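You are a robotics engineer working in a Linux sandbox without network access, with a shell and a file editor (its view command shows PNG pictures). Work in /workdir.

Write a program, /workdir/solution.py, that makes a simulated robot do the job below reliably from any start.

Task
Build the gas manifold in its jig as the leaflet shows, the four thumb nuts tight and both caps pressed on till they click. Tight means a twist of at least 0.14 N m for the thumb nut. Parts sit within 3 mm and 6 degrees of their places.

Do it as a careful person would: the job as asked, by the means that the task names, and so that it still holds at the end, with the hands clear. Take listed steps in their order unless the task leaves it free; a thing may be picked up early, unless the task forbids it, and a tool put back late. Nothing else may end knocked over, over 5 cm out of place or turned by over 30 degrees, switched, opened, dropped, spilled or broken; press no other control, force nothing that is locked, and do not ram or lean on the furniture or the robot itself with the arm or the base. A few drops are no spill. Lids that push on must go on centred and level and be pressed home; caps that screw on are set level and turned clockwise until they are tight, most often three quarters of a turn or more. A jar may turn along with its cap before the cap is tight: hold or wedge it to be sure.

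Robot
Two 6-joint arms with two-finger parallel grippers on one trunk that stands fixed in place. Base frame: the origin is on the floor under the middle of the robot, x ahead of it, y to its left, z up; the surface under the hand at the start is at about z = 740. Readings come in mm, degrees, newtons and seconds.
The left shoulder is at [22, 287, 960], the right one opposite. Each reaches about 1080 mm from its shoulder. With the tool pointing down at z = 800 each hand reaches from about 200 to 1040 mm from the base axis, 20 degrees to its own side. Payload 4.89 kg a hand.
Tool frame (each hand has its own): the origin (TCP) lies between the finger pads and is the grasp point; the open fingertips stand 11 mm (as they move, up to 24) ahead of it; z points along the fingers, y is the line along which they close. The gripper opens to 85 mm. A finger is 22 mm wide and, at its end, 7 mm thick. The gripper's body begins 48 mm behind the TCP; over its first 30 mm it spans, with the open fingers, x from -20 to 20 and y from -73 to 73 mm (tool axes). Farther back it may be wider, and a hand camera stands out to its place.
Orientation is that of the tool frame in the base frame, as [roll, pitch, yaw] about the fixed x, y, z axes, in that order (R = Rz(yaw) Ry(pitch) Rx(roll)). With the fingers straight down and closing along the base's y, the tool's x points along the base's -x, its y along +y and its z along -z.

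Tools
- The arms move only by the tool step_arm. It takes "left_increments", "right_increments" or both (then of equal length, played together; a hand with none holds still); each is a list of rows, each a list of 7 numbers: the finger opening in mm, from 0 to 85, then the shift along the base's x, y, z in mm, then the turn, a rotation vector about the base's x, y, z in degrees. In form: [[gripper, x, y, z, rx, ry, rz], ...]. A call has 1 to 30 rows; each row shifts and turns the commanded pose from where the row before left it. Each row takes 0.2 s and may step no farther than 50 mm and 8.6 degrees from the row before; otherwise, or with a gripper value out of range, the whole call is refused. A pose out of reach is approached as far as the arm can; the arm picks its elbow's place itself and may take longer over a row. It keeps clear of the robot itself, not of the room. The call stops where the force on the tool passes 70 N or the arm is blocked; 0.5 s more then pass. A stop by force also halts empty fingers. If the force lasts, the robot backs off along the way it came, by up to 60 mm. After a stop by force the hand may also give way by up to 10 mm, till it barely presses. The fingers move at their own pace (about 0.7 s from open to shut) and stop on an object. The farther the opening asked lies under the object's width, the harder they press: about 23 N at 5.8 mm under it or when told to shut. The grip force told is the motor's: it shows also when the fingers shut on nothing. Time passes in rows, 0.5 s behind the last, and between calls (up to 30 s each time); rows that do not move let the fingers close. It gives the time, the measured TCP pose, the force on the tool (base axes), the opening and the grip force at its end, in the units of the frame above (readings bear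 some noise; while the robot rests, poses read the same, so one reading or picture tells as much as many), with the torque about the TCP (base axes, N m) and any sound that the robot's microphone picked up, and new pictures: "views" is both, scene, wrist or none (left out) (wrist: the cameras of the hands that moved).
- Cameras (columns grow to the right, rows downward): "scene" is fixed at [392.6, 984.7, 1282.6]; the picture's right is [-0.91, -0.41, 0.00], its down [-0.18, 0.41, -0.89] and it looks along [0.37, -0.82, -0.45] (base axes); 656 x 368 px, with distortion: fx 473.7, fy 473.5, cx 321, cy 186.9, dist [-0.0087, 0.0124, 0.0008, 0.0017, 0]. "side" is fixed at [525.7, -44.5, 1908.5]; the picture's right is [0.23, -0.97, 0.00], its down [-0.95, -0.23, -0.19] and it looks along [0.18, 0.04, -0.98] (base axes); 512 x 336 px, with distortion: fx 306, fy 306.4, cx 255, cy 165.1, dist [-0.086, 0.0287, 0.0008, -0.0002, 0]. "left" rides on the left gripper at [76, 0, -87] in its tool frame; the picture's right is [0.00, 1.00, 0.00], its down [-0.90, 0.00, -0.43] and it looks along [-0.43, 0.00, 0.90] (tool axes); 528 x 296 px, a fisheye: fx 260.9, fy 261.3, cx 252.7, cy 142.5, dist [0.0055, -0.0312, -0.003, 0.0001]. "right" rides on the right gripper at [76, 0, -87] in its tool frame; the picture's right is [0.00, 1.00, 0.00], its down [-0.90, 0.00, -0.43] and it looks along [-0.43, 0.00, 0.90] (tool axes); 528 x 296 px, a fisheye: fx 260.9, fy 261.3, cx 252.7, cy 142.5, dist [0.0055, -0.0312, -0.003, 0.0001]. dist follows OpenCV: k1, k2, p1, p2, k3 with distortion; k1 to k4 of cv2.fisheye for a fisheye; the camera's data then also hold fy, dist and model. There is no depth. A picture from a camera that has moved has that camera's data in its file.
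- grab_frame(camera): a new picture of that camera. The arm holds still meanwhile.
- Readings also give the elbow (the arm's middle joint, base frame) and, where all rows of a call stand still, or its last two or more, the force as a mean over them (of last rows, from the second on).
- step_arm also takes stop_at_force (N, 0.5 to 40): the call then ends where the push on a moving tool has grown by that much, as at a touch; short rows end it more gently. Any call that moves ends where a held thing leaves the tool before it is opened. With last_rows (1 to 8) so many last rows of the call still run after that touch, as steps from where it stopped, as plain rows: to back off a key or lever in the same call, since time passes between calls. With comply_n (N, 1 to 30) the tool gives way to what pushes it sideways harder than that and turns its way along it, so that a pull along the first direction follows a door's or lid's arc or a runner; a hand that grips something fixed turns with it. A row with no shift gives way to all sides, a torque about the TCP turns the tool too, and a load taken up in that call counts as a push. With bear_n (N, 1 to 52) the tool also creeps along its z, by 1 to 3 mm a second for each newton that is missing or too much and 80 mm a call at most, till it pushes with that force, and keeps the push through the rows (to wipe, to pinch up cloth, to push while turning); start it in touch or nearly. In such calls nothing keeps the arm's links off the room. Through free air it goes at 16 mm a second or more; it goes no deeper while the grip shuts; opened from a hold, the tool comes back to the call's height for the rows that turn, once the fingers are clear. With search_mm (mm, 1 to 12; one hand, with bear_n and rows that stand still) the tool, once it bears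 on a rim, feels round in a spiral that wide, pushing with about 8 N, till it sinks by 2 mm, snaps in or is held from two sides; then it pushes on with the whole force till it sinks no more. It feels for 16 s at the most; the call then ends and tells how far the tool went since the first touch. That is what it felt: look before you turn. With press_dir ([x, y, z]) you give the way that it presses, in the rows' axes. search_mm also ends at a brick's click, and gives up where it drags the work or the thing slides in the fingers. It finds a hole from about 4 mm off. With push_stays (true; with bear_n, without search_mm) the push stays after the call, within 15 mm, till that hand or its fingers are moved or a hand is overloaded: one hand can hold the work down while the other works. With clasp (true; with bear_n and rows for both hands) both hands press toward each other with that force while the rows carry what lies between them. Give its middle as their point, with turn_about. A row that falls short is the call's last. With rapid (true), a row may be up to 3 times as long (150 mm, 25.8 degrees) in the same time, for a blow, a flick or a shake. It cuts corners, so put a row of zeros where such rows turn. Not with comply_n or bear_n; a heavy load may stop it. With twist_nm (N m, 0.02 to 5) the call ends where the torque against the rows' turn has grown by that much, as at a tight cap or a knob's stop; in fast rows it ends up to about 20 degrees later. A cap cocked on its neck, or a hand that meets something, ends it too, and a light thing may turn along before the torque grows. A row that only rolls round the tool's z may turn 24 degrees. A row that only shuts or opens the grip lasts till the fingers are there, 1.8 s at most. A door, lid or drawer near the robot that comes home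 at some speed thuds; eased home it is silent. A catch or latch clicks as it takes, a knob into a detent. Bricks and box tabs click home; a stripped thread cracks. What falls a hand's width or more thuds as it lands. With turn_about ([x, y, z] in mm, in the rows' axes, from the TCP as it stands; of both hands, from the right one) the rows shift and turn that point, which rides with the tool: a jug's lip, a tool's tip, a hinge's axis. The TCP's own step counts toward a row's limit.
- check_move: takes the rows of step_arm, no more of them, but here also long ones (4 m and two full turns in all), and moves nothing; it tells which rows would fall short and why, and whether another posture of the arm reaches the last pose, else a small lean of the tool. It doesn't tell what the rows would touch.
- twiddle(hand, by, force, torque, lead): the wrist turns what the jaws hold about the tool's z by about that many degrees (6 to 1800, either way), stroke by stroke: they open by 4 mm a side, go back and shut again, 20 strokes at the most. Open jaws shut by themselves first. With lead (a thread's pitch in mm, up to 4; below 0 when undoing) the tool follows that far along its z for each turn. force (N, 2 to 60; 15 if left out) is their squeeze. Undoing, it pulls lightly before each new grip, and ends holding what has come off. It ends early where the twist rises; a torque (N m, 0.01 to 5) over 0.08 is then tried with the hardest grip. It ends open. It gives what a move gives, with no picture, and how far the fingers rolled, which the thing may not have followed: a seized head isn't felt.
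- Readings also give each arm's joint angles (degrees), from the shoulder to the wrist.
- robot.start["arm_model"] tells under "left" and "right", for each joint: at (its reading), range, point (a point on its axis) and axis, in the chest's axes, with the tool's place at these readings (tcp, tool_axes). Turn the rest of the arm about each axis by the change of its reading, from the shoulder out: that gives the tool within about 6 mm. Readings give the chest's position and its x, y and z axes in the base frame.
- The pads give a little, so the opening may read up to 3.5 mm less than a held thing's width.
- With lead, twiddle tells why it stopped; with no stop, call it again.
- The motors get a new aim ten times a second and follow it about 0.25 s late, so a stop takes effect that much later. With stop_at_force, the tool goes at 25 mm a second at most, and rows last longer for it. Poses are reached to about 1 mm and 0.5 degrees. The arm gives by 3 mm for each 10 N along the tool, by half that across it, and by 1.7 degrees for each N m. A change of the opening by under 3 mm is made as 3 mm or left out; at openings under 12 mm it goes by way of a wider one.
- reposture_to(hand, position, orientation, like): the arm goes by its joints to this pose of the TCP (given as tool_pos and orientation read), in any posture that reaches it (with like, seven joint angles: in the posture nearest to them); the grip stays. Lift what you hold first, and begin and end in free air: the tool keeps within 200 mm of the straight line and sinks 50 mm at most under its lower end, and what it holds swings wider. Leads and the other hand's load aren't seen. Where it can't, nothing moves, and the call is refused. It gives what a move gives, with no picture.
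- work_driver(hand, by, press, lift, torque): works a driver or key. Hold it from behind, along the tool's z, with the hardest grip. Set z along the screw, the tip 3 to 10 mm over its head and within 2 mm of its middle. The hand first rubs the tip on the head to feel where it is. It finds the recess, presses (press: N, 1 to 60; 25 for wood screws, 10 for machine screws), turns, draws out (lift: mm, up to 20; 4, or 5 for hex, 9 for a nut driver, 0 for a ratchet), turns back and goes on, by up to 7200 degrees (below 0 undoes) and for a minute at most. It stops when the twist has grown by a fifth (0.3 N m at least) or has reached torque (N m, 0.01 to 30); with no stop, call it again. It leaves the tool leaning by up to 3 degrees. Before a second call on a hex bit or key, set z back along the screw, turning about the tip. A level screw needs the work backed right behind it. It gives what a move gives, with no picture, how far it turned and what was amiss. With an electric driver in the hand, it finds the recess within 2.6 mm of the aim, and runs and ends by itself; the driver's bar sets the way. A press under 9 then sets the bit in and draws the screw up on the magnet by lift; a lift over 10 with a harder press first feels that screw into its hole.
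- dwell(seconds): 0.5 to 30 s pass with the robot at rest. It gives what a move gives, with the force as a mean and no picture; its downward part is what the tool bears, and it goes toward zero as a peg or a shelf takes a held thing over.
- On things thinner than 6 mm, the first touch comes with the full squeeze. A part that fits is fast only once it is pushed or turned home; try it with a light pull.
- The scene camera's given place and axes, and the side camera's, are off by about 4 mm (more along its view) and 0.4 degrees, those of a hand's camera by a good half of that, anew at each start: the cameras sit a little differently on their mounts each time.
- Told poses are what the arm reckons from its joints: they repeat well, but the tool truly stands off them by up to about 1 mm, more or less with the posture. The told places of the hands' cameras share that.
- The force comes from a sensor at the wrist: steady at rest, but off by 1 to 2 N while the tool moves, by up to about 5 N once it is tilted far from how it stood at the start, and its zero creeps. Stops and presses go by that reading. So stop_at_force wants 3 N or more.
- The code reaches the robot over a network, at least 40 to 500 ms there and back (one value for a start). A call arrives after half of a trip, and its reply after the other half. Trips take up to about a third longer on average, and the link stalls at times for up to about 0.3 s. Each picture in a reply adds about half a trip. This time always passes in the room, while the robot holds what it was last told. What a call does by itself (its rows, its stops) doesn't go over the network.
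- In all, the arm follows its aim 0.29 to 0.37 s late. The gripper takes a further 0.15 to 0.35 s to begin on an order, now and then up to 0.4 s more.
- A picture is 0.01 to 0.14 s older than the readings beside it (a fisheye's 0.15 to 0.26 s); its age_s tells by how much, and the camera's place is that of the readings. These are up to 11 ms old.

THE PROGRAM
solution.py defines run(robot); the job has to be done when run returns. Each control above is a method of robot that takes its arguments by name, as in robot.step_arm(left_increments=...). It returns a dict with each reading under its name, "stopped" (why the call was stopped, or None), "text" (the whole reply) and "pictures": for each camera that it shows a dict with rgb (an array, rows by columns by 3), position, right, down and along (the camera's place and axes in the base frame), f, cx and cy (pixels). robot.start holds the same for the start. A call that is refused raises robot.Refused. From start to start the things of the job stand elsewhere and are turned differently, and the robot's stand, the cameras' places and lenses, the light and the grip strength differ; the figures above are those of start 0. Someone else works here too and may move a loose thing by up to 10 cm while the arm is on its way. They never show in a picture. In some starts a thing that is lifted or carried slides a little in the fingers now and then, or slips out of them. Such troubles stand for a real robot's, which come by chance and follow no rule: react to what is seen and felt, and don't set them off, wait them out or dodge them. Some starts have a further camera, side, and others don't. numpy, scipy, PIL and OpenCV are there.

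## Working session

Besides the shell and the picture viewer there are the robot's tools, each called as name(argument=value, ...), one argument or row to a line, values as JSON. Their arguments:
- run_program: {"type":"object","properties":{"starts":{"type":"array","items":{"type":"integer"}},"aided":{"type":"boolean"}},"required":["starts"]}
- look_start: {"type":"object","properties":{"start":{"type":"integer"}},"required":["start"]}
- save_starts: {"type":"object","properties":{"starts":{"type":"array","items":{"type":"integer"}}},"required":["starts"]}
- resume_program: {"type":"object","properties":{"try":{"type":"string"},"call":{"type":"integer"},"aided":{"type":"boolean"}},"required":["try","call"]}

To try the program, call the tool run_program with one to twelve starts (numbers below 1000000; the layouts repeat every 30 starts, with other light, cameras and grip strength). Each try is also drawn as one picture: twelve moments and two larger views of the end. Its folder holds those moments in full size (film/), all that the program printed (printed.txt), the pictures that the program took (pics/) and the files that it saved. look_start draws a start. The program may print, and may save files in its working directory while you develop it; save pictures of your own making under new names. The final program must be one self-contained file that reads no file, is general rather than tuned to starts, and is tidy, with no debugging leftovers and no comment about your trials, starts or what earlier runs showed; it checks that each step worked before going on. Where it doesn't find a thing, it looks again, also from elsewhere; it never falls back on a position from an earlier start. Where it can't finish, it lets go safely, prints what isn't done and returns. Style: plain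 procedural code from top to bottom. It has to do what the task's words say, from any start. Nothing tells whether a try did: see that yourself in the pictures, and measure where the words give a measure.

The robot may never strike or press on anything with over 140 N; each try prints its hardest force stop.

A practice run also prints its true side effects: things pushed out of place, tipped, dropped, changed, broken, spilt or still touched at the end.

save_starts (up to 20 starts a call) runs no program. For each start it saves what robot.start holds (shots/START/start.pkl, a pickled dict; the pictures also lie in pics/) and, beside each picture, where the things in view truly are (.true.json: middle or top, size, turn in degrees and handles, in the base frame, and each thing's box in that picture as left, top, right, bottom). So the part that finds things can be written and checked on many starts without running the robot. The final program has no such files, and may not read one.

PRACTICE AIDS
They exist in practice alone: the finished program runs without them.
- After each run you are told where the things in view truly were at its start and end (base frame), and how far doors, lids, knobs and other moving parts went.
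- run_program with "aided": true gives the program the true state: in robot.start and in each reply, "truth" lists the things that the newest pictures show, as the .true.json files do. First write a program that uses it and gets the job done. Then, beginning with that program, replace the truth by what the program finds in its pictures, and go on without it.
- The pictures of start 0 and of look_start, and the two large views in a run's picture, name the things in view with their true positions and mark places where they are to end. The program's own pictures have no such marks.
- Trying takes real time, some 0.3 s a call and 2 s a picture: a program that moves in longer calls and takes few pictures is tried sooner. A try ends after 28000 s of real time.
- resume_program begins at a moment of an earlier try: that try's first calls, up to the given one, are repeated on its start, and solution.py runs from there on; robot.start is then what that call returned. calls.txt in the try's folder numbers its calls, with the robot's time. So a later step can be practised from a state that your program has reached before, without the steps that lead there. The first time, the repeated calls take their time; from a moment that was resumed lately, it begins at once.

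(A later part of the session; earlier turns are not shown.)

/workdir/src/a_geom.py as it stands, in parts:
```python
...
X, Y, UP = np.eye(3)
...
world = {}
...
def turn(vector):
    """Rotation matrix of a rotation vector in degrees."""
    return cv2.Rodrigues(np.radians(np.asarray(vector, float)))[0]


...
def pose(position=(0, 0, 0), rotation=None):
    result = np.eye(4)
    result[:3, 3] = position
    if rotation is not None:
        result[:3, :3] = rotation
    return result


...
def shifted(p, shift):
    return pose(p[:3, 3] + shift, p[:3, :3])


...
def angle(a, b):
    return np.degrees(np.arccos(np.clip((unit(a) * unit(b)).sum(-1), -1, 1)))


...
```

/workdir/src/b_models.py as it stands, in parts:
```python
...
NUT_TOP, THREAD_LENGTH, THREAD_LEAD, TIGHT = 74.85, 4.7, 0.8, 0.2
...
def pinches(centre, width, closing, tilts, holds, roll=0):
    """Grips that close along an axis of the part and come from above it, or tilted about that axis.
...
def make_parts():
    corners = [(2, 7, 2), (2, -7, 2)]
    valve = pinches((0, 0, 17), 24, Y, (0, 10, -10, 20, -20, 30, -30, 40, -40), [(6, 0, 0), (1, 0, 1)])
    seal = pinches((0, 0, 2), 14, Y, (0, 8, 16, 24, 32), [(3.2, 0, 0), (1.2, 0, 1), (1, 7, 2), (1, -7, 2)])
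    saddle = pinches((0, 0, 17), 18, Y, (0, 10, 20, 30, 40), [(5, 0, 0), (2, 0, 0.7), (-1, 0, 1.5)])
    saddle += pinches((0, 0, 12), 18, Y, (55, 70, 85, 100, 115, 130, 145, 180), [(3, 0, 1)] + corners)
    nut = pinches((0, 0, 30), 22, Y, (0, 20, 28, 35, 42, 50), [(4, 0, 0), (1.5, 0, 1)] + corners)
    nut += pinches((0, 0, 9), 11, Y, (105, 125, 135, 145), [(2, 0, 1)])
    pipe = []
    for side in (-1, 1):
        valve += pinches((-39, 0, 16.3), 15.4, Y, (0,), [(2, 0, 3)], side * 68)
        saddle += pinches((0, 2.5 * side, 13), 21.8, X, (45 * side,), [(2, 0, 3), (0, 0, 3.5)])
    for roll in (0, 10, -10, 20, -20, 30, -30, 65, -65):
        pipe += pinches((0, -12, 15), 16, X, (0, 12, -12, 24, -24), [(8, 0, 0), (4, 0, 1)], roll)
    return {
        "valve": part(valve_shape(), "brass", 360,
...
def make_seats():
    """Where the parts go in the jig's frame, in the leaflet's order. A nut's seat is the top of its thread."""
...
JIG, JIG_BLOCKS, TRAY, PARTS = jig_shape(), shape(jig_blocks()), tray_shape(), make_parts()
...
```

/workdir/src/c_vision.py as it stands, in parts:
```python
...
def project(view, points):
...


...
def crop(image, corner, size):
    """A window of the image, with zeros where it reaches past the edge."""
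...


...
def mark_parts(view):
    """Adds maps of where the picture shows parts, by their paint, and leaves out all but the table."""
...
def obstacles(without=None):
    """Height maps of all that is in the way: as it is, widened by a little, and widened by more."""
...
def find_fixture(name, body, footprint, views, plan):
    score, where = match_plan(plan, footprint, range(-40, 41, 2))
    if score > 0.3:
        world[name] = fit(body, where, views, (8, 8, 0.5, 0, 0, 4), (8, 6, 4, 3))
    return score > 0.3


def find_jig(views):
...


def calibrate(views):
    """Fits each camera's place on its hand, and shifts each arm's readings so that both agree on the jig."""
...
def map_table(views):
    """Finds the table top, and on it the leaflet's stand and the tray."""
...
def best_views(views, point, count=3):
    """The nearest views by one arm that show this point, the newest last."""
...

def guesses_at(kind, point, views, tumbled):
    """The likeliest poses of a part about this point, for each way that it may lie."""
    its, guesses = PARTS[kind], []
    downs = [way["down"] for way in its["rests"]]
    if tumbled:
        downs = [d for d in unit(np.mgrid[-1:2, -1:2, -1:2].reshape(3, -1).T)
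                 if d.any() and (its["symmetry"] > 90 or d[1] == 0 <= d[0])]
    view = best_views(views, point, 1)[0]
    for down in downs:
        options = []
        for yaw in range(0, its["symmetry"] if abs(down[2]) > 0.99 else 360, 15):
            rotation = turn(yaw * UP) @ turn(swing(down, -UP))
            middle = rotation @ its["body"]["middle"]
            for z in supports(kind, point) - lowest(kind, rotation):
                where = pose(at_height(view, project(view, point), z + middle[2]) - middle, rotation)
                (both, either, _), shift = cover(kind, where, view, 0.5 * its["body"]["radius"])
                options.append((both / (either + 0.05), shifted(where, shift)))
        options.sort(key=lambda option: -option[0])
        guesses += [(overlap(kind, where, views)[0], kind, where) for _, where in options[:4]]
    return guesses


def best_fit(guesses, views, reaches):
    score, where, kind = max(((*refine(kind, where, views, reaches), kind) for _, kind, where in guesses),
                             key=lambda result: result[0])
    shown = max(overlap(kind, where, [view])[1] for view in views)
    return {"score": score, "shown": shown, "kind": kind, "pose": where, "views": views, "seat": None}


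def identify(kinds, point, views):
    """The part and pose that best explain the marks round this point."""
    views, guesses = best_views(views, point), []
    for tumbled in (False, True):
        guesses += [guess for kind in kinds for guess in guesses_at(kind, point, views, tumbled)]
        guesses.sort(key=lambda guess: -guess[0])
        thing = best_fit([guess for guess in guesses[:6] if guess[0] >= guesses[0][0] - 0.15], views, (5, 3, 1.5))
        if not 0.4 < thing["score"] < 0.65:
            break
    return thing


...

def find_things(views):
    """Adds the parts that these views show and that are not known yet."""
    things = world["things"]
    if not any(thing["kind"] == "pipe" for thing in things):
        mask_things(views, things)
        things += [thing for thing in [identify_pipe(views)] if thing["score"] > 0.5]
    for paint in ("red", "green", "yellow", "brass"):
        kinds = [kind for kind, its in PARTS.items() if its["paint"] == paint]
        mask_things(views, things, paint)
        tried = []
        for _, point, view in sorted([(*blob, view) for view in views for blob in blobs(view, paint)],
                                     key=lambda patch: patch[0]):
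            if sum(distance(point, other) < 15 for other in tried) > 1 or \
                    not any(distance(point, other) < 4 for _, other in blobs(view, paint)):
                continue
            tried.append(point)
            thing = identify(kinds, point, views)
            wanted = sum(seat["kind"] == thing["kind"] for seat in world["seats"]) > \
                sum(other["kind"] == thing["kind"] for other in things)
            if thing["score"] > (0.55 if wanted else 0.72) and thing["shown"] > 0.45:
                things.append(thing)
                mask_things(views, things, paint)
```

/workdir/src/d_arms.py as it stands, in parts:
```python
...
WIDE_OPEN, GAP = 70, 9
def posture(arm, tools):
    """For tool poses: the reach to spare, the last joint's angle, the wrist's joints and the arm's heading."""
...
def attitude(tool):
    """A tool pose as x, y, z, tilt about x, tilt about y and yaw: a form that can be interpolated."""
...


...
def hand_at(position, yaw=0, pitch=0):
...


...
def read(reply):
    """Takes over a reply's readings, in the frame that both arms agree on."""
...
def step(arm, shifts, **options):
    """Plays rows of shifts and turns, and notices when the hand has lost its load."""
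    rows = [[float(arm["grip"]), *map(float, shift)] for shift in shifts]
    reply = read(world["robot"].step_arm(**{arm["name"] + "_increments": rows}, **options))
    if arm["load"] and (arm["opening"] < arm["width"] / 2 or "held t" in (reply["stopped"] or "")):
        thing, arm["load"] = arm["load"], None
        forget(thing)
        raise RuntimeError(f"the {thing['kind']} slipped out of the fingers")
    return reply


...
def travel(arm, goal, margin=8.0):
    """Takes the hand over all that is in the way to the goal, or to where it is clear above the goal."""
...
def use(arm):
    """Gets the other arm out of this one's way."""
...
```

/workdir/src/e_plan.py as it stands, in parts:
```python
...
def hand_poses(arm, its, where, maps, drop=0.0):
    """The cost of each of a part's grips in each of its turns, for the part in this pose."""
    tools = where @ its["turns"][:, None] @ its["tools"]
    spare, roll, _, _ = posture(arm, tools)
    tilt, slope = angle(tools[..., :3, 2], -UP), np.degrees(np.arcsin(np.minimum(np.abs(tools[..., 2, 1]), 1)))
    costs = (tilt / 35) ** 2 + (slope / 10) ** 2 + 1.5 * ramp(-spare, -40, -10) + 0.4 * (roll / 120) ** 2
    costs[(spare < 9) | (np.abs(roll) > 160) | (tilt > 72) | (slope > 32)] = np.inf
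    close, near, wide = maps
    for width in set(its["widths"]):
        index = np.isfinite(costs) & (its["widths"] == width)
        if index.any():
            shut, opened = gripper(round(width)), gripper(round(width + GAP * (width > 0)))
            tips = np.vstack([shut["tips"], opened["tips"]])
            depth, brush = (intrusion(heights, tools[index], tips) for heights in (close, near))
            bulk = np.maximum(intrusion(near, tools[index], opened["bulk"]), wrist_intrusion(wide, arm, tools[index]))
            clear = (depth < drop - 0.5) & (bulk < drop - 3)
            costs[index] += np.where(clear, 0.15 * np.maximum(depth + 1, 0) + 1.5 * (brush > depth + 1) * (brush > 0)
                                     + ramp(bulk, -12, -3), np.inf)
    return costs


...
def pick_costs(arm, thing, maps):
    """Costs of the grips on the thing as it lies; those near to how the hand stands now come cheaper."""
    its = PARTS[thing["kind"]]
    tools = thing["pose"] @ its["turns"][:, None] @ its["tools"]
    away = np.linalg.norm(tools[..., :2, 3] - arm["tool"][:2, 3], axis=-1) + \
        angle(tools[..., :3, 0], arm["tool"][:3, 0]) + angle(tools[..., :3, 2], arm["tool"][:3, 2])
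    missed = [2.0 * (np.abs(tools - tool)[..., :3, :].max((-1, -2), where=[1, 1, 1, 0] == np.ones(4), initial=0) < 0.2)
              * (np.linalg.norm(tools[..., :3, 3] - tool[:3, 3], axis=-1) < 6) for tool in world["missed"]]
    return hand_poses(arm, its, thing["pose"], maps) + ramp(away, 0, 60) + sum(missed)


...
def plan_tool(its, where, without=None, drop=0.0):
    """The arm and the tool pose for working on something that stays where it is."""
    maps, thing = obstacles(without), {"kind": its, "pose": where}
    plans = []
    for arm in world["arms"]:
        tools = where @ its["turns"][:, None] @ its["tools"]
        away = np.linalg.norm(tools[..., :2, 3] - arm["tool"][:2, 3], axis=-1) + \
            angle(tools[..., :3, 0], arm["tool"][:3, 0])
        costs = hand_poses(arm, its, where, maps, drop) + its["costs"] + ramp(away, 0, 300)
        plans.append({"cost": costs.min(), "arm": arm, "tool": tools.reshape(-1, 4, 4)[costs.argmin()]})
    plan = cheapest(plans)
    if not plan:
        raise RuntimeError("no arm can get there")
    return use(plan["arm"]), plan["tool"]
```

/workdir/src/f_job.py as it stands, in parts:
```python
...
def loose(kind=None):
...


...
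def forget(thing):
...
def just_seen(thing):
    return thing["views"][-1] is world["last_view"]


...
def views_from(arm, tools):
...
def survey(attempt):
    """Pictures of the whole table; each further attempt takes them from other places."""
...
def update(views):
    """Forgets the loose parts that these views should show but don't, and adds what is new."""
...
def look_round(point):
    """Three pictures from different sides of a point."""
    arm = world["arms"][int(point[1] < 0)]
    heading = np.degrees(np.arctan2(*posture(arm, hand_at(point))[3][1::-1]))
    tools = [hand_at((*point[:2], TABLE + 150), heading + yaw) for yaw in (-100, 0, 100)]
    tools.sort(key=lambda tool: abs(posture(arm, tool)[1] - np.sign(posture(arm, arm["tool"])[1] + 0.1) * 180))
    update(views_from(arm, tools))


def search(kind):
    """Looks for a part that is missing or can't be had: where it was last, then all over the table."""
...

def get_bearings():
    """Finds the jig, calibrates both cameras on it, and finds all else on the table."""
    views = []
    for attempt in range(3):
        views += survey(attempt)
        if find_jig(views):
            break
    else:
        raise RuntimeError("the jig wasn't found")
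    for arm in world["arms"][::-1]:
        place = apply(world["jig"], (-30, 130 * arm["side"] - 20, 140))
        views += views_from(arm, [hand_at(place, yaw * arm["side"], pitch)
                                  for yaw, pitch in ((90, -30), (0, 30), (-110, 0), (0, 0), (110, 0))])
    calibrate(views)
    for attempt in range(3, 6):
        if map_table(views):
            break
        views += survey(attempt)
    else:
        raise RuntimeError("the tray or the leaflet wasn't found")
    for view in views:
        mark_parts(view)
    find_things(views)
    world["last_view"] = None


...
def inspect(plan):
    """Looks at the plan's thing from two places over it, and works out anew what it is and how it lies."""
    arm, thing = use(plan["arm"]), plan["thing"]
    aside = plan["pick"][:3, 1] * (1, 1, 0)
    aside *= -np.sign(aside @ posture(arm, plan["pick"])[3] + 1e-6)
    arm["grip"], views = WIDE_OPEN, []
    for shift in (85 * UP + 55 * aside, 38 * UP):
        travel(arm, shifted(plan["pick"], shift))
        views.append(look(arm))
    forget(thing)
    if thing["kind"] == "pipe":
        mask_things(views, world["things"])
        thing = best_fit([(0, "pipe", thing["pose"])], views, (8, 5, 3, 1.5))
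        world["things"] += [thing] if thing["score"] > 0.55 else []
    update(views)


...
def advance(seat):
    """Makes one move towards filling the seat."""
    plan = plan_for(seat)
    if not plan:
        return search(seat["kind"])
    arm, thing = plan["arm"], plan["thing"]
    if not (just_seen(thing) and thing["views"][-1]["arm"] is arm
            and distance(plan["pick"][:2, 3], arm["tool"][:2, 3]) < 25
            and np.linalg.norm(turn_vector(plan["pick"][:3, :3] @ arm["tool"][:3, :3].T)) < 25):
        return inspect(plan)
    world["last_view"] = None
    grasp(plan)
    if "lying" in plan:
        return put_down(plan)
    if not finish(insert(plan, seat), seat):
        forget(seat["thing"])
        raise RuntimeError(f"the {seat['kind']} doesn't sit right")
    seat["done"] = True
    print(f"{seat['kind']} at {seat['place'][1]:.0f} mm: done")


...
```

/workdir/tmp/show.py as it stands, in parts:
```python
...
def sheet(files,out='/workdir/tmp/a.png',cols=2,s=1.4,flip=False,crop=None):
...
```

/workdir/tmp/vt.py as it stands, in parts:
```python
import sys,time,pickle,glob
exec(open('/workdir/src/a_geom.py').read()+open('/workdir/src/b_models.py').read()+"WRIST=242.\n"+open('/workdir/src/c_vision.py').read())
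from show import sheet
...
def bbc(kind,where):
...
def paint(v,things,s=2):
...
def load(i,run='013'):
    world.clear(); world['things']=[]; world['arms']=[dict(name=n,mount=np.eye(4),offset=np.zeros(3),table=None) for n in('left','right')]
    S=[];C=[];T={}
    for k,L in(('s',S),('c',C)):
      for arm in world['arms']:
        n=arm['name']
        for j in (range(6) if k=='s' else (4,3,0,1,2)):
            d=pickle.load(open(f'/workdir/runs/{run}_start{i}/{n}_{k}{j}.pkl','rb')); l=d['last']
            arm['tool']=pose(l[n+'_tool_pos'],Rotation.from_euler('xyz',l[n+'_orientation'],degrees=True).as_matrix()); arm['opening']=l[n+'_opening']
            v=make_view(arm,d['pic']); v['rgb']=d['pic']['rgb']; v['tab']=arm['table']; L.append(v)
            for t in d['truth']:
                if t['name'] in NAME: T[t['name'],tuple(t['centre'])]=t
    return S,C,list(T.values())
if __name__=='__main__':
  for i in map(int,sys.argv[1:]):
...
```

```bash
        s.r = robot; s.start = robot.start; s.Refused = robot.Refused
        s.f = None if DEV.get("replay") else open("rec.pkl", "wb")
        if s.f: pickle.dump({k: v for k, v in robot.start.items() if k != "pictures"}, s.f)
    def __getattr__(s, name):
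        def call(**k):
            r = getattr(s.r, name)(**k)
            DEV["calls"].append(name); DEV["clock"] = r.get("clock", DEV["clock"])
            if name == "grab_frame": DEV["pics"] += 1; DEV["truth"] = r.get("truth") or []
            if s.f:
                q = {a: b for a, b in r.items() if a not in ("text", "pictures", "truth") or (a == "truth" and name == "grab_frame")}
                q["pictures"] = {c: dict(p, rgb=cv2.imencode(".png", p["rgb"])[1]) for c, p in (r.get("pictures") or {}).items()}
                pickle.dump((name, k, q), s.f); s.f.flush()
            if name == "twiddle" or "bear_n" in k or (r.get("stopped") and "changed by as much" not in r["stopped"]) or r.get("heard"):
                log("   ", name, (r.get("stopped") or "")[:75], {a: b for a, b in r.items() if a in ("heard", "fingers rolled") or "went since" in a})
            return r
        return call
def bbc(kind, where):
    s = PARTS[kind]["body"]["skin"]; return apply(where, (s.min(0) + s.max(0)) / 2)
def vs(thing, where=None):
    where = thing["pose"] if where is None else where
    c = bbc(thing["kind"], where); t = f"{thing['kind']} {c.round()} tilt {angle(where[:3, 2], UP):.0f} s{thing['score']:.2f}"
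    T = [u for u in DEV["truth"] if NAME.get(u["name"]) == thing["kind"]]
    if T:
        u = min(T, key=lambda u: distance(u["centre"], c))
        if distance(u["centre"], c) < 35: t += f" true-est {u['centre'] - c} tilt {u['tilt']}"
    return t
def wrap(name, before=None, after=None):
    f = globals()[name]
    def g(*a, **k):
        if before: before(*a, **k)
        r = f(*a, **k)
        if after: after(r, *a, **k)
        return r
    globals()[name] = g
def hand(arm, tool):
    a = attitude(tool); return f"{arm['name'][0]} {a[:3].round()} tilt {angle(tool[:3,2],-UP):.0f} cam {tool[2,0]*-1:.1f} yaw {a[5]:.0f}"
def _plan(p, seat):
    if not p: return log("plan: none for", seat["kind"], [vs(t) for t in loose(seat["kind"])])
    log("plan", "relay" if "lying" in p else "direct", f"{p['cost']:.1f}", vs(p["thing"]), "|", hand(p["arm"], p["pick"]), "->", hand(p["arm"], p["goal"] @ p["turn"] @ p["grip"]["tool"]))
wrap("plan_for", after=_plan)
def _found(r, views):
    for t in world["things"]:
        if not t.get("logged"):
            t["logged"] = 1
            if len(views) < 20 or t["score"] < 0.7: log("  found", vs(t), f"shown {t['shown']:.2f}")
    if len(views) > 5: log("things", len(world["things"]), sorted(t["kind"] for t in world["things"]) == sorted(s["kind"] for s in world["seats"]))
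wrap("find_things", after=_found)
wrap("calibrate", after=lambda r, v: log("jig", world["jig"][:3, 3], [(a["mount"][:3, 3], a["offset"]) for a in world["arms"]]))
wrap("descend", after=lambda r, arm, goal, *a, **k: log(f"  descend left {r:.1f} lateral", (arm["tool"] - goal)[:2, 3]))
wrap("grasp", after=lambda r, p: log(f"  grasp opening {p['arm']['opening']:.1f}"))
wrap("jig_in", after=lambda r, v: DEV.update(jig=(r - world["jig"])[:3, 3]))
def _hold(r, arm, view):
    t = arm["load"]; its = PARTS[t["kind"]]
    mask_things([view], others(t), its["paint"])
    w = fit(its["body"], t["pose"], [view], (2, .1, 2, .1, 5, .1), (4, 2.5, 1.5, 1), its["paint"], axes=arm["tool"][:3, :3])
    e = inverse(arm["tool"]) @ w; m = its["body"]["middle"]
    log("  hover jig", DEV["jig"], vs(t), "| fit", apply(e, m) - apply(arm["hold"], m), turn_vector(e[:3, :3] @ arm["hold"][:3, :3].T), np.array(overlap(t["kind"], w, [view]))*10)
wrap("check_hold", after=_hold)
wrap("shows_seated", after=lambda r, arm, seat: log("  seated", r, seat["shift"], vs(seat["thing"])))
wrap("search", before=lambda k: log("search", k, world["lost_at"]))
_print = print
def print(*a, **k):
    if "file" in k: return _print(*a, **k)
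    log("##", *a)
    if not str(a[0]).endswith("done"): _print(f"{DEV['clock']:.0f}", str(a)[:150])
_run = run
def run(robot):
    t = time.time()
    try: _run(Rec(robot))
    except Exception: log(traceback.format_exc()); _print(traceback.format_exc()[-600:])
    _print(f"sim {DEV['clock']:.0f} s, real {time.time() - t:.0f} s, cpu {time.process_time():.0f}, pics {DEV['pics']}")
E
cat > build.sh <<'E'
#!/bin/bash
# usage: build.sh [final | extra dev files]
cd /workdir
if [ "$1" = final ]; then cat src/[a-f]_*.py > solution.py; else cat src/[a-f]_*.py src/z_dev.py "$@" > solution.py; fi
python -c "exec(open('solution.py').read())" && wc -l solution.py
E
chmod +x build.sh; ./build.sh
```

```text
/dev/vda        252G  2.0G   80G   3% /
1603 solution.py
```

```bash
cd /workdir/tmp && sed -i "s|^exec(open('/workdir/src/a_geom.py').*|exec(''.join(open(f).read() for f in sorted(glob.glob('/workdir/src/[a-f]_*.py'))))|; s|world.clear(); world\['things'\]=\[\];|world.clear(); world['things']=[]; world['seats']=make_seats();|; s|table=None) for n in|table=None,load=None,grip=85,side=1 if n=='left' else -1) for n in|" vt.py && cat > kt.py <<'E'
import sys,os
exec(open('vt.py').read().split("if __name__")[0])
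class Fake:
    class Refused(Exception): pass
    def __init__(s): s.p={'left':hand_at((520,520,1000)),'right':hand_at((520,-520,1000))}; s.o={'left':85,'right':85}; s.t=0; s.w=0; s.low=99; s.spare=99; s.roll=0
    def rep(s,**k):
        r={'stopped':None,**k}
        for a in world['arms']:
            n=a['name']; r[n+'_tool_pos']=s.p[n][:3,3]-a['offset']; r[n+'_orientation']=Rotation.from_matrix(s.p[n][:3,:3]).as_euler('xyz',degrees=True); r[n+'_opening']=s.o[n]
        return r
    def step_arm(s,**k):
        n='left' if 'left_increments' in k else 'right'; rows=np.array(k[n+'_increments']); a=world['arms'][n=='right']
        assert 1<=len(rows)<=30 and np.linalg.norm(rows[:,1:4],axis=1).max()<=50 and np.linalg.norm(rows[:,4:],axis=1).max()<=8.6,rows
        for w in rows:
            q=posture(a,s.p[n])[1]
            s.p[n]=pose(s.p[n][:3,3]+w[1:4],turn(w[4:])@s.p[n][:3,:3]); sp,ro=posture(a,s.p[n])[:2]; s.spare=min(s.spare,sp); s.roll=max(s.roll,abs(ro)); assert abs(ro-q)<30
        s.o[n]=max(rows[-1,0],s.w if rows[-1,0]==0 else 0); s.t+=.2*len(rows)+.75
        if 'bear_n' in k: s.t+=5
        return s.rep()
    def twiddle(s,**k): return s.rep(**{'stopped':'torque','fingers rolled':720})
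def hand(arm, tool):
    a = attitude(tool); return f"{arm['name'][0]} t{angle(tool[:3,2],-UP):.0f} y{a[5]:.0f}"
def look(arm):
    F.t+=.5; v={'arm':arm}; world['last_view']=v; return v
def inspect(plan):
    arm=use(plan['arm']); arm['grip']=WIDE_OPEN; N['inspect']+=1
    for h in(85,38): travel(arm,shifted(plan['pick'],h*UP)); v=look(arm)
    plan['thing']['views']=[v]
jig_in=lambda v:world['jig']
shows_seated=lambda a,s:True
_g=grasp
def grasp(p):
    F.w=p['grip']['width']; _g(p); N['grasp']+=1
    if 'lying' in p or p['cost']>4 or V: print('    ','relay' if 'lying' in p else 'direct',p['thing']['kind'],bbc(p['thing']['kind'],p['start']).round(),f"{p['cost']:.1f}",hand(p['arm'],p['pick']),'->',p['goal'][:3,3].round(),hand(p['arm'],p['goal']@p['turn']@p['grip']['tool']))
_h=height_error
def height_error(seat,*a):
    F.w=0; _h(seat,*a); return -THREAD_LENGTH*(seat['kind']=='nut')
def search(kind): raise KeyError(kind)
_print=print
def print(*a,**k):
    if not str(a[0]).endswith('done'): _print(*a,**k)
def setup(i):
    f=f'w{i}.pkl'
    if not os.path.exists(f):
        S,C,T=load(i); find_jig(S); calibrate(S+C); map_table(S+C)
        for v in S+C: mark_parts(v)
        find_things(S+C)
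        for t in world['things']: t['views']=[{}]
        pickle.dump(world,open(f,'wb'))
    world.clear(); world.update(pickle.load(open(f,'rb'))); world.update(seats=make_seats(),missed=[],lost_at=None,last_view=None,chest=np.array([0,0,960.]))
def play(seats):
    global F,N
    F=world['robot']=Fake(); read(F.rep()); N={'inspect':0,'grasp':0}; t=time.time()
    for seat in seats:
        try:
            for k in range(12):
                advance(seat)
                if seat['done']: break
            else: print('   LOOP',seat['kind'])
        except (KeyError,RuntimeError) as e: print('   FAIL',seat['kind'],seat['place'],repr(e),[bbc(t['kind'],t['pose']).round() for t in loose(seat['kind'])])
    print(f'  {N} sim {F.t:.0f} cpu {time.time()-t:.0f} spare {F.spare:.1f} roll {F.roll:.0f}',flush=True)
V=os.environ.get('V')
if __name__=='__main__':
  for i in map(int,sys.argv[1:]):
    setup(i); print(i,world['jig'][:2,3].round()); play(world['seats'])
E
V=1 OMP_NUM_THREADS=1 python kt.py 0
```

```text
0 [804. 112.]
     direct valve [834. 422. 760.] 0.1 l t0 y-43 -> [804. 224. 752.] l t0 y-0
     direct valve [706. 381. 760.] 0.5 l t0 y-121 -> [804. 149. 752.] l t0 y-0
     relay valve [887. 575. 760.] 3.5 l t0 y11 -> [ 694. -116.  740.] l t0 y-90
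     direct valve [ 694. -123.  760.] 0.4 r t10 y90 -> [804.  74. 752.] r t10 y-0
     direct valve [889. 500. 760.] 0.7 l t0 y7 -> [804.  -1. 752.] l t0 y180
     direct seal [ 814. -165.  763.] 1.9 l t16 y-45 -> [804. 224. 778.] l t16 y-0
     direct seal [ 814. -205.  763.] 1.9 r t16 y15 -> [804. 149. 778.] r t16 y15
     direct seal [ 814. -284.  763.] 1.4 r t8 y15 -> [804.  74. 778.] r t8 y30
     direct seal [ 814. -244.  763.] 1.0 r t0 y-0 -> [804.  -1. 778.] r t0 y15
     direct pipe [916. 133. 774.] 0.7 l t12 y-90 -> [804. 112. 773.] l t12 y-90
     direct saddle [690.  64. 752.] 1.1 l t0 y-38 -> [804. 224. 778.] l t0 y-0
     direct saddle [ 947. -193.  752.] 2.2 r t20 y5 -> [804. 149. 778.] r t20 y-0
     direct saddle [ 929. -369.  751.] 1.3 r t10 y16 -> [804.  74. 778.] r t10 y-0
     direct saddle [ 683. -322.  751.] 1.1 r t0 y-29 -> [804.  -1. 778.] r t0 y-0
     direct nut [661. -46. 749.] 2.5 r t36 y58 -> [824. 224. 785.] r t42 y30
     direct nut [1023. -150.  749.] 2.8 r t36 y21 -> [824. 149. 785.] r t42 y-90
     direct nut [1018.  -24.  749.] 2.7 r t43 y41 -> [824.  74. 785.] r t35 y-75
     direct nut [ 965. -262.  749.] 6.6 r t31 y-65 -> [824.  -1. 785.] r t50 y15
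     direct test point cap [776. 340. 748.] 0.0 l t0 y-15 -> [804. 257. 804.] l t0 y-15
     direct inlet cap [685. 170. 749.] 0.0 r t0 y30 -> [804. -85. 827.] r t0 y15
  {'inspect': 20, 'grasp': 20} sim 882 cpu 8 spare 19.4 roll 160
```

```bash
cd /workdir && python - <<'E'
s=open('/workdir/src/e_plan.py').read()
i=s.index('    missed = [2.0'); j=s.index('    return hand_poses(arm, its, thing["pose"], maps) + ramp')
s=s[:i]+'''    missed = [2.0 * (np.abs(tools - tool)[..., :3, :] < (0.2, 0.2, 0.2, 6)).all((-1, -2)) for tool in world["missed"]]
'''+s[j:]
s=s.replace('(np.abs(roll) > 160)','(np.abs(roll) > 166)')
s=s.replace('''    maps, thing = obstacles(without), {"kind": its, "pose": where}
    plans = []''','''    maps, plans = obstacles(without), []''')
open('/workdir/src/e_plan.py','w').write(s)
E
cd tmp; (OMP_NUM_THREADS=1 python kt.py 1 6 9 10 11 > o1.txt 2>&1 &  OMP_NUM_THREADS=1 python kt.py 13 18 20 24 26 28 > o2.txt 2>&1; wait); cat o1.txt o2.txt
```

```text
1 [855.  62.]
     direct seal [ 865. -335.  763.] 4.3 r t32 y-15 -> [855. 174. 778.] r t32 y30
   FAIL seal [   0.  -112.5   38. ] KeyError('seal') [array([ 867., -298.,  758.])]
     relay pipe [973. 182. 774.] 18.5 l t20 y-77 -> [991. 142. 753.] l t15 y90
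     direct pipe [980. 129. 773.] 4.1 l t16 y89 -> [855.  62. 773.] l t16 y89
   FAIL nut [ 19.5  -37.5   44.55] KeyError('nut') [array([ 988., -310.,  749.]), array([1027.,  -88.,  749.])]
   FAIL nut [  19.5  -112.5    44.55] KeyError('nut') [array([ 988., -310.,  749.]), array([1027.,  -88.,  749.])]
  {'inspect': 17, 'grasp': 17} sim 728 cpu 6 spare 4.2 roll 157
6 [805.  62.]
     direct nut [928. -77. 749.] 6.2 r t31 y23 -> [824.  25. 785.] r t50 y-75
     direct nut [924.   9. 749.] 6.2 r t31 y-72 -> [824. -50. 785.] r t50 y15
  {'inspect': 19, 'grasp': 19} sim 823 cpu 8 spare 4.2 roll 157
9 [804. 163.]
     direct nut [980. -16. 749.] 5.4 l t50 y-80 -> [824.  50. 785.] l t28 y60
     direct test point cap [995. 359. 747.] 6.6 l t45 y22 -> [805. 308. 804.] l t45 y75
  {'inspect': 19, 'grasp': 19} sim 834 cpu 8 spare 4.5 roll 97
10 [855. 112.]
     direct pipe [1004.  124.  773.] 6.0 l t26 y-88 -> [855. 112. 773.] l t26 y-92
   FAIL nut [ 19.5  -37.5   44.55] KeyError('nut') [array([ 754., -124.,  749.]), array([1057., -132.,  749.])]
   FAIL nut [  19.5  -112.5    44.55] KeyError('nut') [array([ 754., -124.,  749.]), array([1057., -132.,  749.])]
  {'inspect': 17, 'grasp': 17} sim 706 cpu 6 spare 4.0 roll 134
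11 [805.  12.]
     relay nut [ 810. -229.  758.] 11.8 r t35 y-45 -> [914. -19. 755.] r t47 y90
     relay nut [ 893. -228.  758.] 13.0 r t45 y30 -> [914. -99. 755.] r t37 y-90
   FAIL nut [  19.5  -112.5    44.55] KeyError('nut') [array([ 942., -230.,  749.])]
  {'inspect': 20, 'grasp': 20} sim 832 cpu 11 spare 5.6 roll 123
13 [805. 112.]
     relay nut [ 909. -204.  758.] 12.3 r t45 y-0 -> [914. -59. 755.] r t37 y-90
  {'inspect': 20, 'grasp': 20} sim 866 cpu 10 spare 29.5 roll 160
18 [805.  12.]
  {'inspect': 19, 'grasp': 19} sim 845 cpu 8 spare 8.1 roll 153
20 [804. 162.]
     relay nut [892. -26. 758.] 13.0 r t35 y75 -> [914.  61. 755.] r t47 y-90
   FAIL nut [ 19.5  -37.5   44.55] KeyError('nut') [array([ 918., -190.,  749.]), array([ 974., -139.,  749.])]
   FAIL nut [  19.5  -112.5    44.55] KeyError('nut') [array([ 918., -190.,  749.]), array([ 974., -139.,  749.])]
  {'inspect': 18, 'grasp': 18} sim 720 cpu 8 spare 4.2 roll 163
24 [805. 164.]
   FAIL nut [  19.5  -112.5    44.55] KeyError('nut') [array([1062.,  -87.,  749.])]
  {'inspect': 18, 'grasp': 18} sim 767 cpu 7 spare 11.0 roll 163
26 [854.  62.]
     relay valve [969. 491. 760.] 3.5 l t10 y-26 -> [738. 124. 740.] l t10 y-90
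     direct seal [ 863. -296.  763.] 6.1 r t32 y-0 -> [855. 174. 778.] r t32 y-0
     relay pipe [995. -35. 774.] 14.9 r t23 y89 -> [738. 258. 740.] r t23 y92
     direct nut [ 916. -318.  756.] 4.7 r t36 y-53 -> [874. -51. 785.] r t42 y-75
  {'inspect': 21, 'grasp': 21} sim 910 cpu 8 spare 4.0 roll 91
28 [804. 213.]
     relay valve [777. 639. 760.] 3.5 l t0 y39 -> [694. 156. 740.] l t0 y90
     relay valve [1071.  458.  760.] 5.0 l t30 y7 -> [694.   4. 740.] l t30 y-90
     direct saddle [ 761. -309.  752.] 4.8 r t30 y65 -> [804. 250. 778.] r t30 y-0
     direct saddle [1038. -122.  751.] 4.8 r t30 y44 -> [804. 100. 778.] r t30 y-0
  {'inspect': 21, 'grasp': 21} sim 927 cpu 9 spare 4.1 roll 150
```

```bash
cd /workdir/tmp && cat > dbg.py <<'E'
from vt import *
S,C,T=load(1); find_jig(S); calibrate(S+C); map_table(S+C)
for v in S+C: mark_parts(v)
find_things(S+C)
ims=[]
for t in world['things']:
    if t['kind']=='seal':
        print(t['pose'][:3,3],angle(t['pose'][:3,2],UP),t['score'],[((S+C).index(v) if 0 else [id(x) for x in S+C].index(id(v))) for v in t['views']])
        for v in t['views'][:3]:
            u=project(v,t['pose'][:3,3]).astype(int)
            im=paint(v,world['things'],6)[::-1,::-1]
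            ims+=[crop(np.ascontiguousarray(im),(u-22)*6,(264,264)),cv2.resize(cv2.cvtColor((crop(v['red'].astype(np.float32),u-22,(44,44))*255).astype(np.uint8),8),(264,264),interpolation=0)]
sheet(ims,'a.png',6,1)
E
python dbg.py
```

```text
[ 864.54 -215.54  760.99] 0.00011459665254114654 0.8516387 [10, 18, 20]
[ 864.39 -255.38  760.97] 0.00011459665254114654 0.83840156 [10, 18, 20]
[ 866.04 -298.81  756.53] 46.79488250219755 0.6854320548322286 [10, 18, 20]
[ 864.78 -335.4   761.02] 0.00011459665254114654 0.82808304 [9, 10, 18]
```

View /workdir/tmp/a.png

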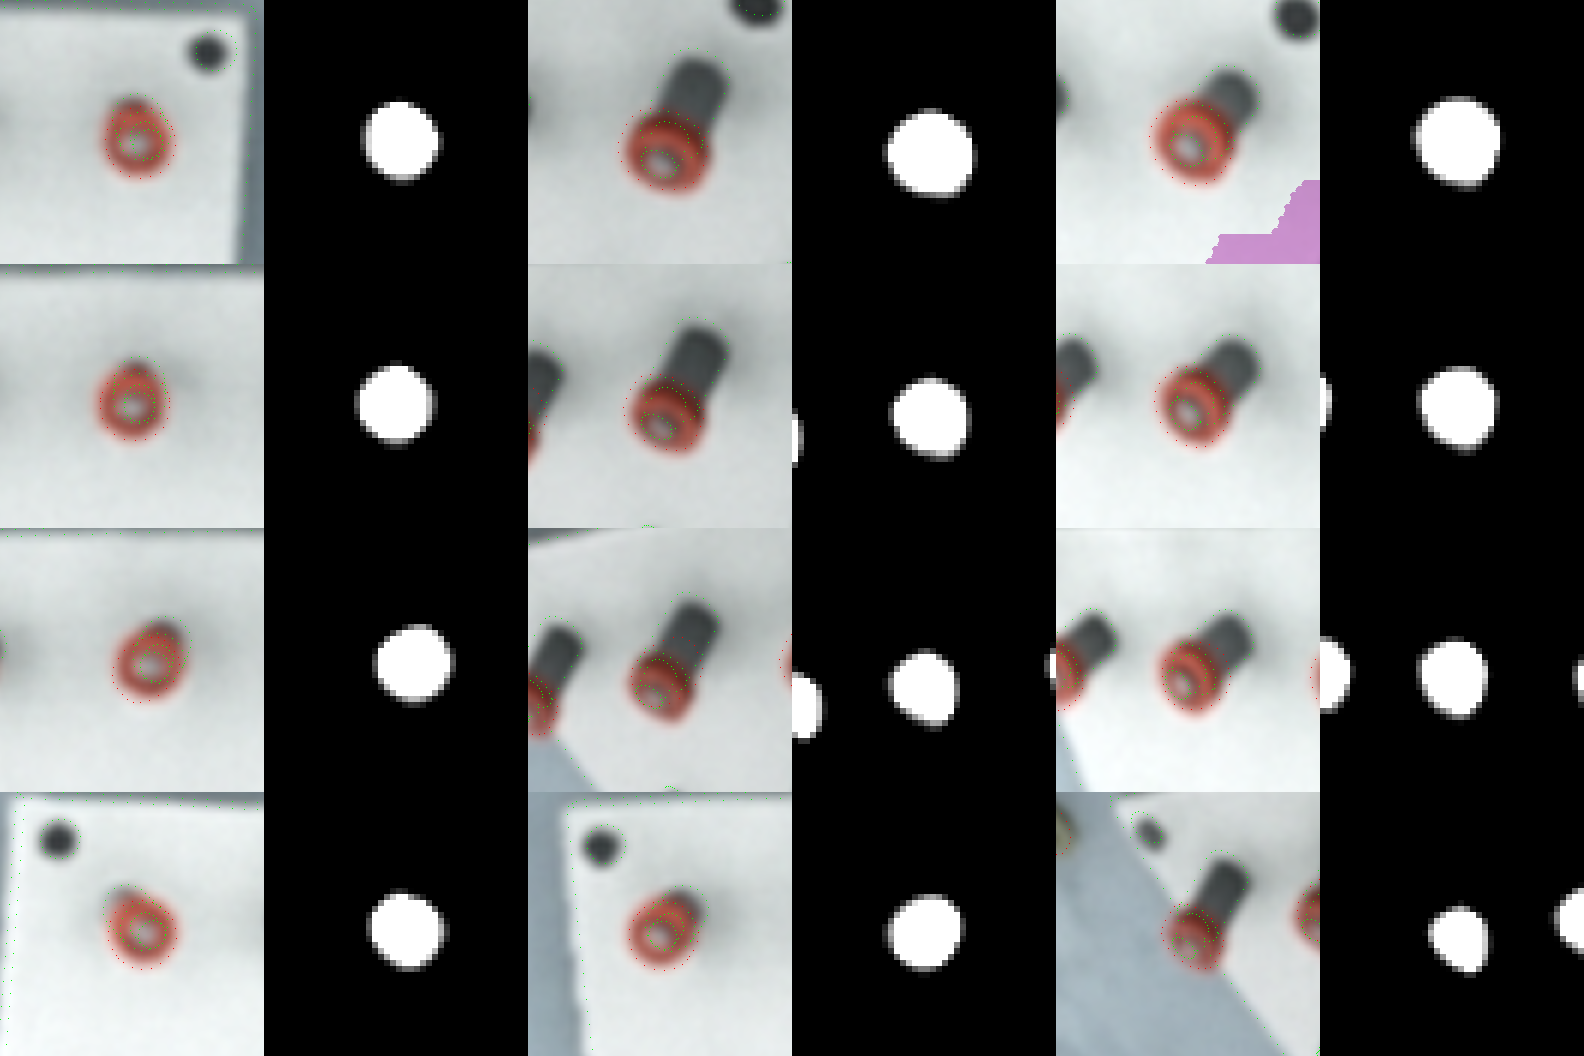

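```bash
cd /workdir && python - <<'E'
s=open('/workdir/src/c_vision.py').read()
s=s.replace('def guesses_at(kind, point, views, tumbled):','def guesses_at(kind, point, view, views, tumbled):')
s=s.replace('''    view = best_views(views, point, 1)[0]
    for down''','''    for down''')
s=s.replace('def identify(kinds, point, views):','def identify(kinds, point, view, views):')
s=s.replace('"""The part and pose that best explain the marks round this point."""','"""The part and pose that best explain the marks that this view shows round the point."""')
s=s.replace('guesses_at(kind, point, views, tumbled)]','guesses_at(kind, point, view, views, tumbled)]')
s=s.replace('identify(kinds, point, views)\n            wanted','identify(kinds, point, view, views)\n            wanted')
s=s.replace('(8, 8, 0.5, 0, 0, 4)','(8, 8, 0, 0, 0, 4)')
open('/workdir/src/c_vision.py','w').write(s)
s=open('/workdir/src/b_models.py').read()
s=s.replace('''    nut += pinches((0, 0, 9)''','''    nut += pinches((0, 0, 30), 22, Y, (62, 77, 95, 112), [(4, 0, 3)])
    nut += pinches((0, 0, 9)''')
open('/workdir/src/b_models.py','w').write(s)
s=open('/workdir/src/f_job.py').read()
i=s.index('def search(kind)'); j=s.index('def get_bearings')
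s=s[:i]+'''def search(kind):
    """Looks for a part that is missing or can't be had: where it was, at doubtful parts, all over the table."""
    doubtful = [thing for thing in loose() if not thing.get("checked") and (thing["kind"] == kind or (
        PARTS[thing["kind"]]["paint"] == PARTS[kind]["paint"] and (thing["score"] < 0.72 or surplus(thing["kind"]) > 0)))]
    if kind != "pipe" and (world["lost_at"] is not None or doubtful):
        if world["lost_at"] is None:
            forget(min(doubtful, key=lambda thing: thing["score"]))
        look_round(world["lost_at"])
    else:
        world["surveys"] += 1
        views = survey(world["surveys"])
        for thing in loose():
            forget(thing)
        find_things(views)
    world["lost_at"] = None


'''+s[j:]
s=s.replace('''    update(views_from(arm, tools))
''','''    update(views_from(arm, tools))
    for thing in filter(just_seen, loose()):
        thing["checked"] = True
''')
s=s.replace('''    return thing["views"][-1] is world["last_view"]''','''    return thing["found_with"] is world["last_view"]''')
s=s.replace('''just_seen(thing) and thing["views"][-1]["arm"] is arm''','''just_seen(thing) and world["last_view"]["arm"] is arm''')
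s=s.replace('''        thing = best_fit([(0, "pipe", thing["pose"])], views, (8, 5, 3, 1.5))''','''        thing = best_fit([(0, "pipe", thing["pose"])], views, (8, 5, 3, 1.5))''')
open('/workdir/src/f_job.py','w').write(s)
s=open('/workdir/src/c_vision.py').read()
s=s.replace('''"pose": where, "views": views, "seat": None}''','''"pose": where, "seat": None,
            "found_with": world["last_view"]}''')
s=s.replace('''            wanted = sum(seat["kind"] == thing["kind"] for seat in world["seats"]) > \\
                sum(other["kind"] == thing["kind"] for other in things)
            if thing["score"] > (0.55 if wanted else 0.72) and''','''            if thing["score"] > (0.55 if surplus(thing["kind"]) < 0 else 0.72) and''')
s=s.replace('''def find_things(views):''','''def surplus(kind):
    """How many more parts of this kind are known than the job needs."""
    return sum(thing["kind"] == kind for thing in world["things"]) - sum(seat["kind"] == kind for seat in world["seats"])


def find_things(views):''')
s=s.replace('''    if not any(thing["kind"] == "pipe" for thing in things):''','''    if surplus("pipe") < 0 and len(views) > 3:''')
open('/workdir/src/c_vision.py','w').write(s)
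s=open('/workdir/tmp/kt.py').read()
s=s.replace("plan['thing']['views']=[v]","plan['thing']['found_with']=v").replace("t['views']=[{}]","t['found_with']={}")
open('/workdir/tmp/kt.py','w').write(s)
s=open('/workdir/tmp/vt.py').read()
s=s.replace("world['things']=[];","world['things']=[]; world['last_view']={};")
open('/workdir/tmp/vt.py','w').write(s)
E
cd tmp; rm w*.pkl; (OMP_NUM_THREADS=1 python kt.py 1 6 9 10 11 > o1.txt 2>&1 &  OMP_NUM_THREADS=1 python kt.py 13 18 20 24 26 28 > o2.txt 2>&1; wait); cat o1.txt o2.txt | grep -v direct
```

```text
1 [855.  62.]
     relay pipe [973. 182. 774.] 18.5 l t20 y-77 -> [991. 142. 753.] l t15 y90
     relay nut [ 988. -310.  749.] 9.3 r t17 y-36 -> [729.  24. 745.] r t17 y60
   FAIL nut [  19.5  -112.5    44.55] KeyError('nut') [array([1027.,  -87.,  749.])]
  {'inspect': 20, 'grasp': 20} sim 853 cpu 9 spare 4.0 roll 157
6 [805.  62.]
  {'inspect': 19, 'grasp': 19} sim 823 cpu 8 spare 4.2 roll 157
9 [804. 163.]
  {'inspect': 19, 'grasp': 19} sim 834 cpu 8 spare 4.5 roll 97
10 [855. 112.]
   FAIL nut [  19.5  -112.5    44.55] KeyError('nut') [array([1057., -132.,  749.])]
  {'inspect': 18, 'grasp': 18} sim 775 cpu 6 spare 4.0 roll 134
11 [805.  12.]
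     relay nut [ 942. -230.  749.] 9.1 r t17 y-40 -> [685. -96. 745.] r t17 y60
     relay nut [ 810. -229.  758.] 11.8 r t35 y-45 -> [914. -19. 755.] r t47 y90
     relay nut [ 893. -228.  758.] 13.0 r t45 y30 -> [914. -99. 755.] r t37 y-90
  {'inspect': 22, 'grasp': 22} sim 947 cpu 15 spare 5.6 roll 123
13 [805. 112.]
     relay nut [ 909. -204.  758.] 12.3 r t45 y-0 -> [914. -59. 755.] r t37 y-90
  {'inspect': 20, 'grasp': 20} sim 865 cpu 10 spare 29.5 roll 160
18 [805.  12.]
  {'inspect': 19, 'grasp': 19} sim 846 cpu 8 spare 8.1 roll 153
20 [804. 162.]
     relay nut [892. -26. 758.] 11.9 l t35 y-75 -> [914.  19. 755.] l t47 y90
     relay nut [ 974. -139.  749.] 9.7 r t17 y39 -> [685. -16. 745.] r t17 y60
  {'inspect': 21, 'grasp': 21} sim 889 cpu 13 spare 4.2 roll 163
24 [805. 164.]
   FAIL nut [  19.5  -112.5    44.55] KeyError('nut') [array([1062.,  -87.,  749.])]
  {'inspect': 18, 'grasp': 18} sim 767 cpu 7 spare 11.2 roll 163
26 [854.  62.]
     relay valve [969. 491. 760.] 3.5 l t10 y-26 -> [738. 124. 740.] l t10 y-90
     relay pipe [995. -35. 774.] 14.9 r t23 y89 -> [738. 258. 740.] r t23 y92
   FAIL nut [  19.5  -112.5    44.55] KeyError('nut') [array([ 918., -320.,  749.])]
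  {'inspect': 20, 'grasp': 20} sim 840 cpu 7 spare 4.0 roll 91
28 [804. 213.]
     relay valve [777. 639. 760.] 3.5 l t0 y39 -> [694. 156. 740.] l t0 y90
     relay valve [1071.  458.  760.] 5.0 l t30 y7 -> [694.   4. 740.] l t30 y-90
  {'inspect': 21, 'grasp': 21} sim 927 cpu 9 spare 4.1 roll 150
```

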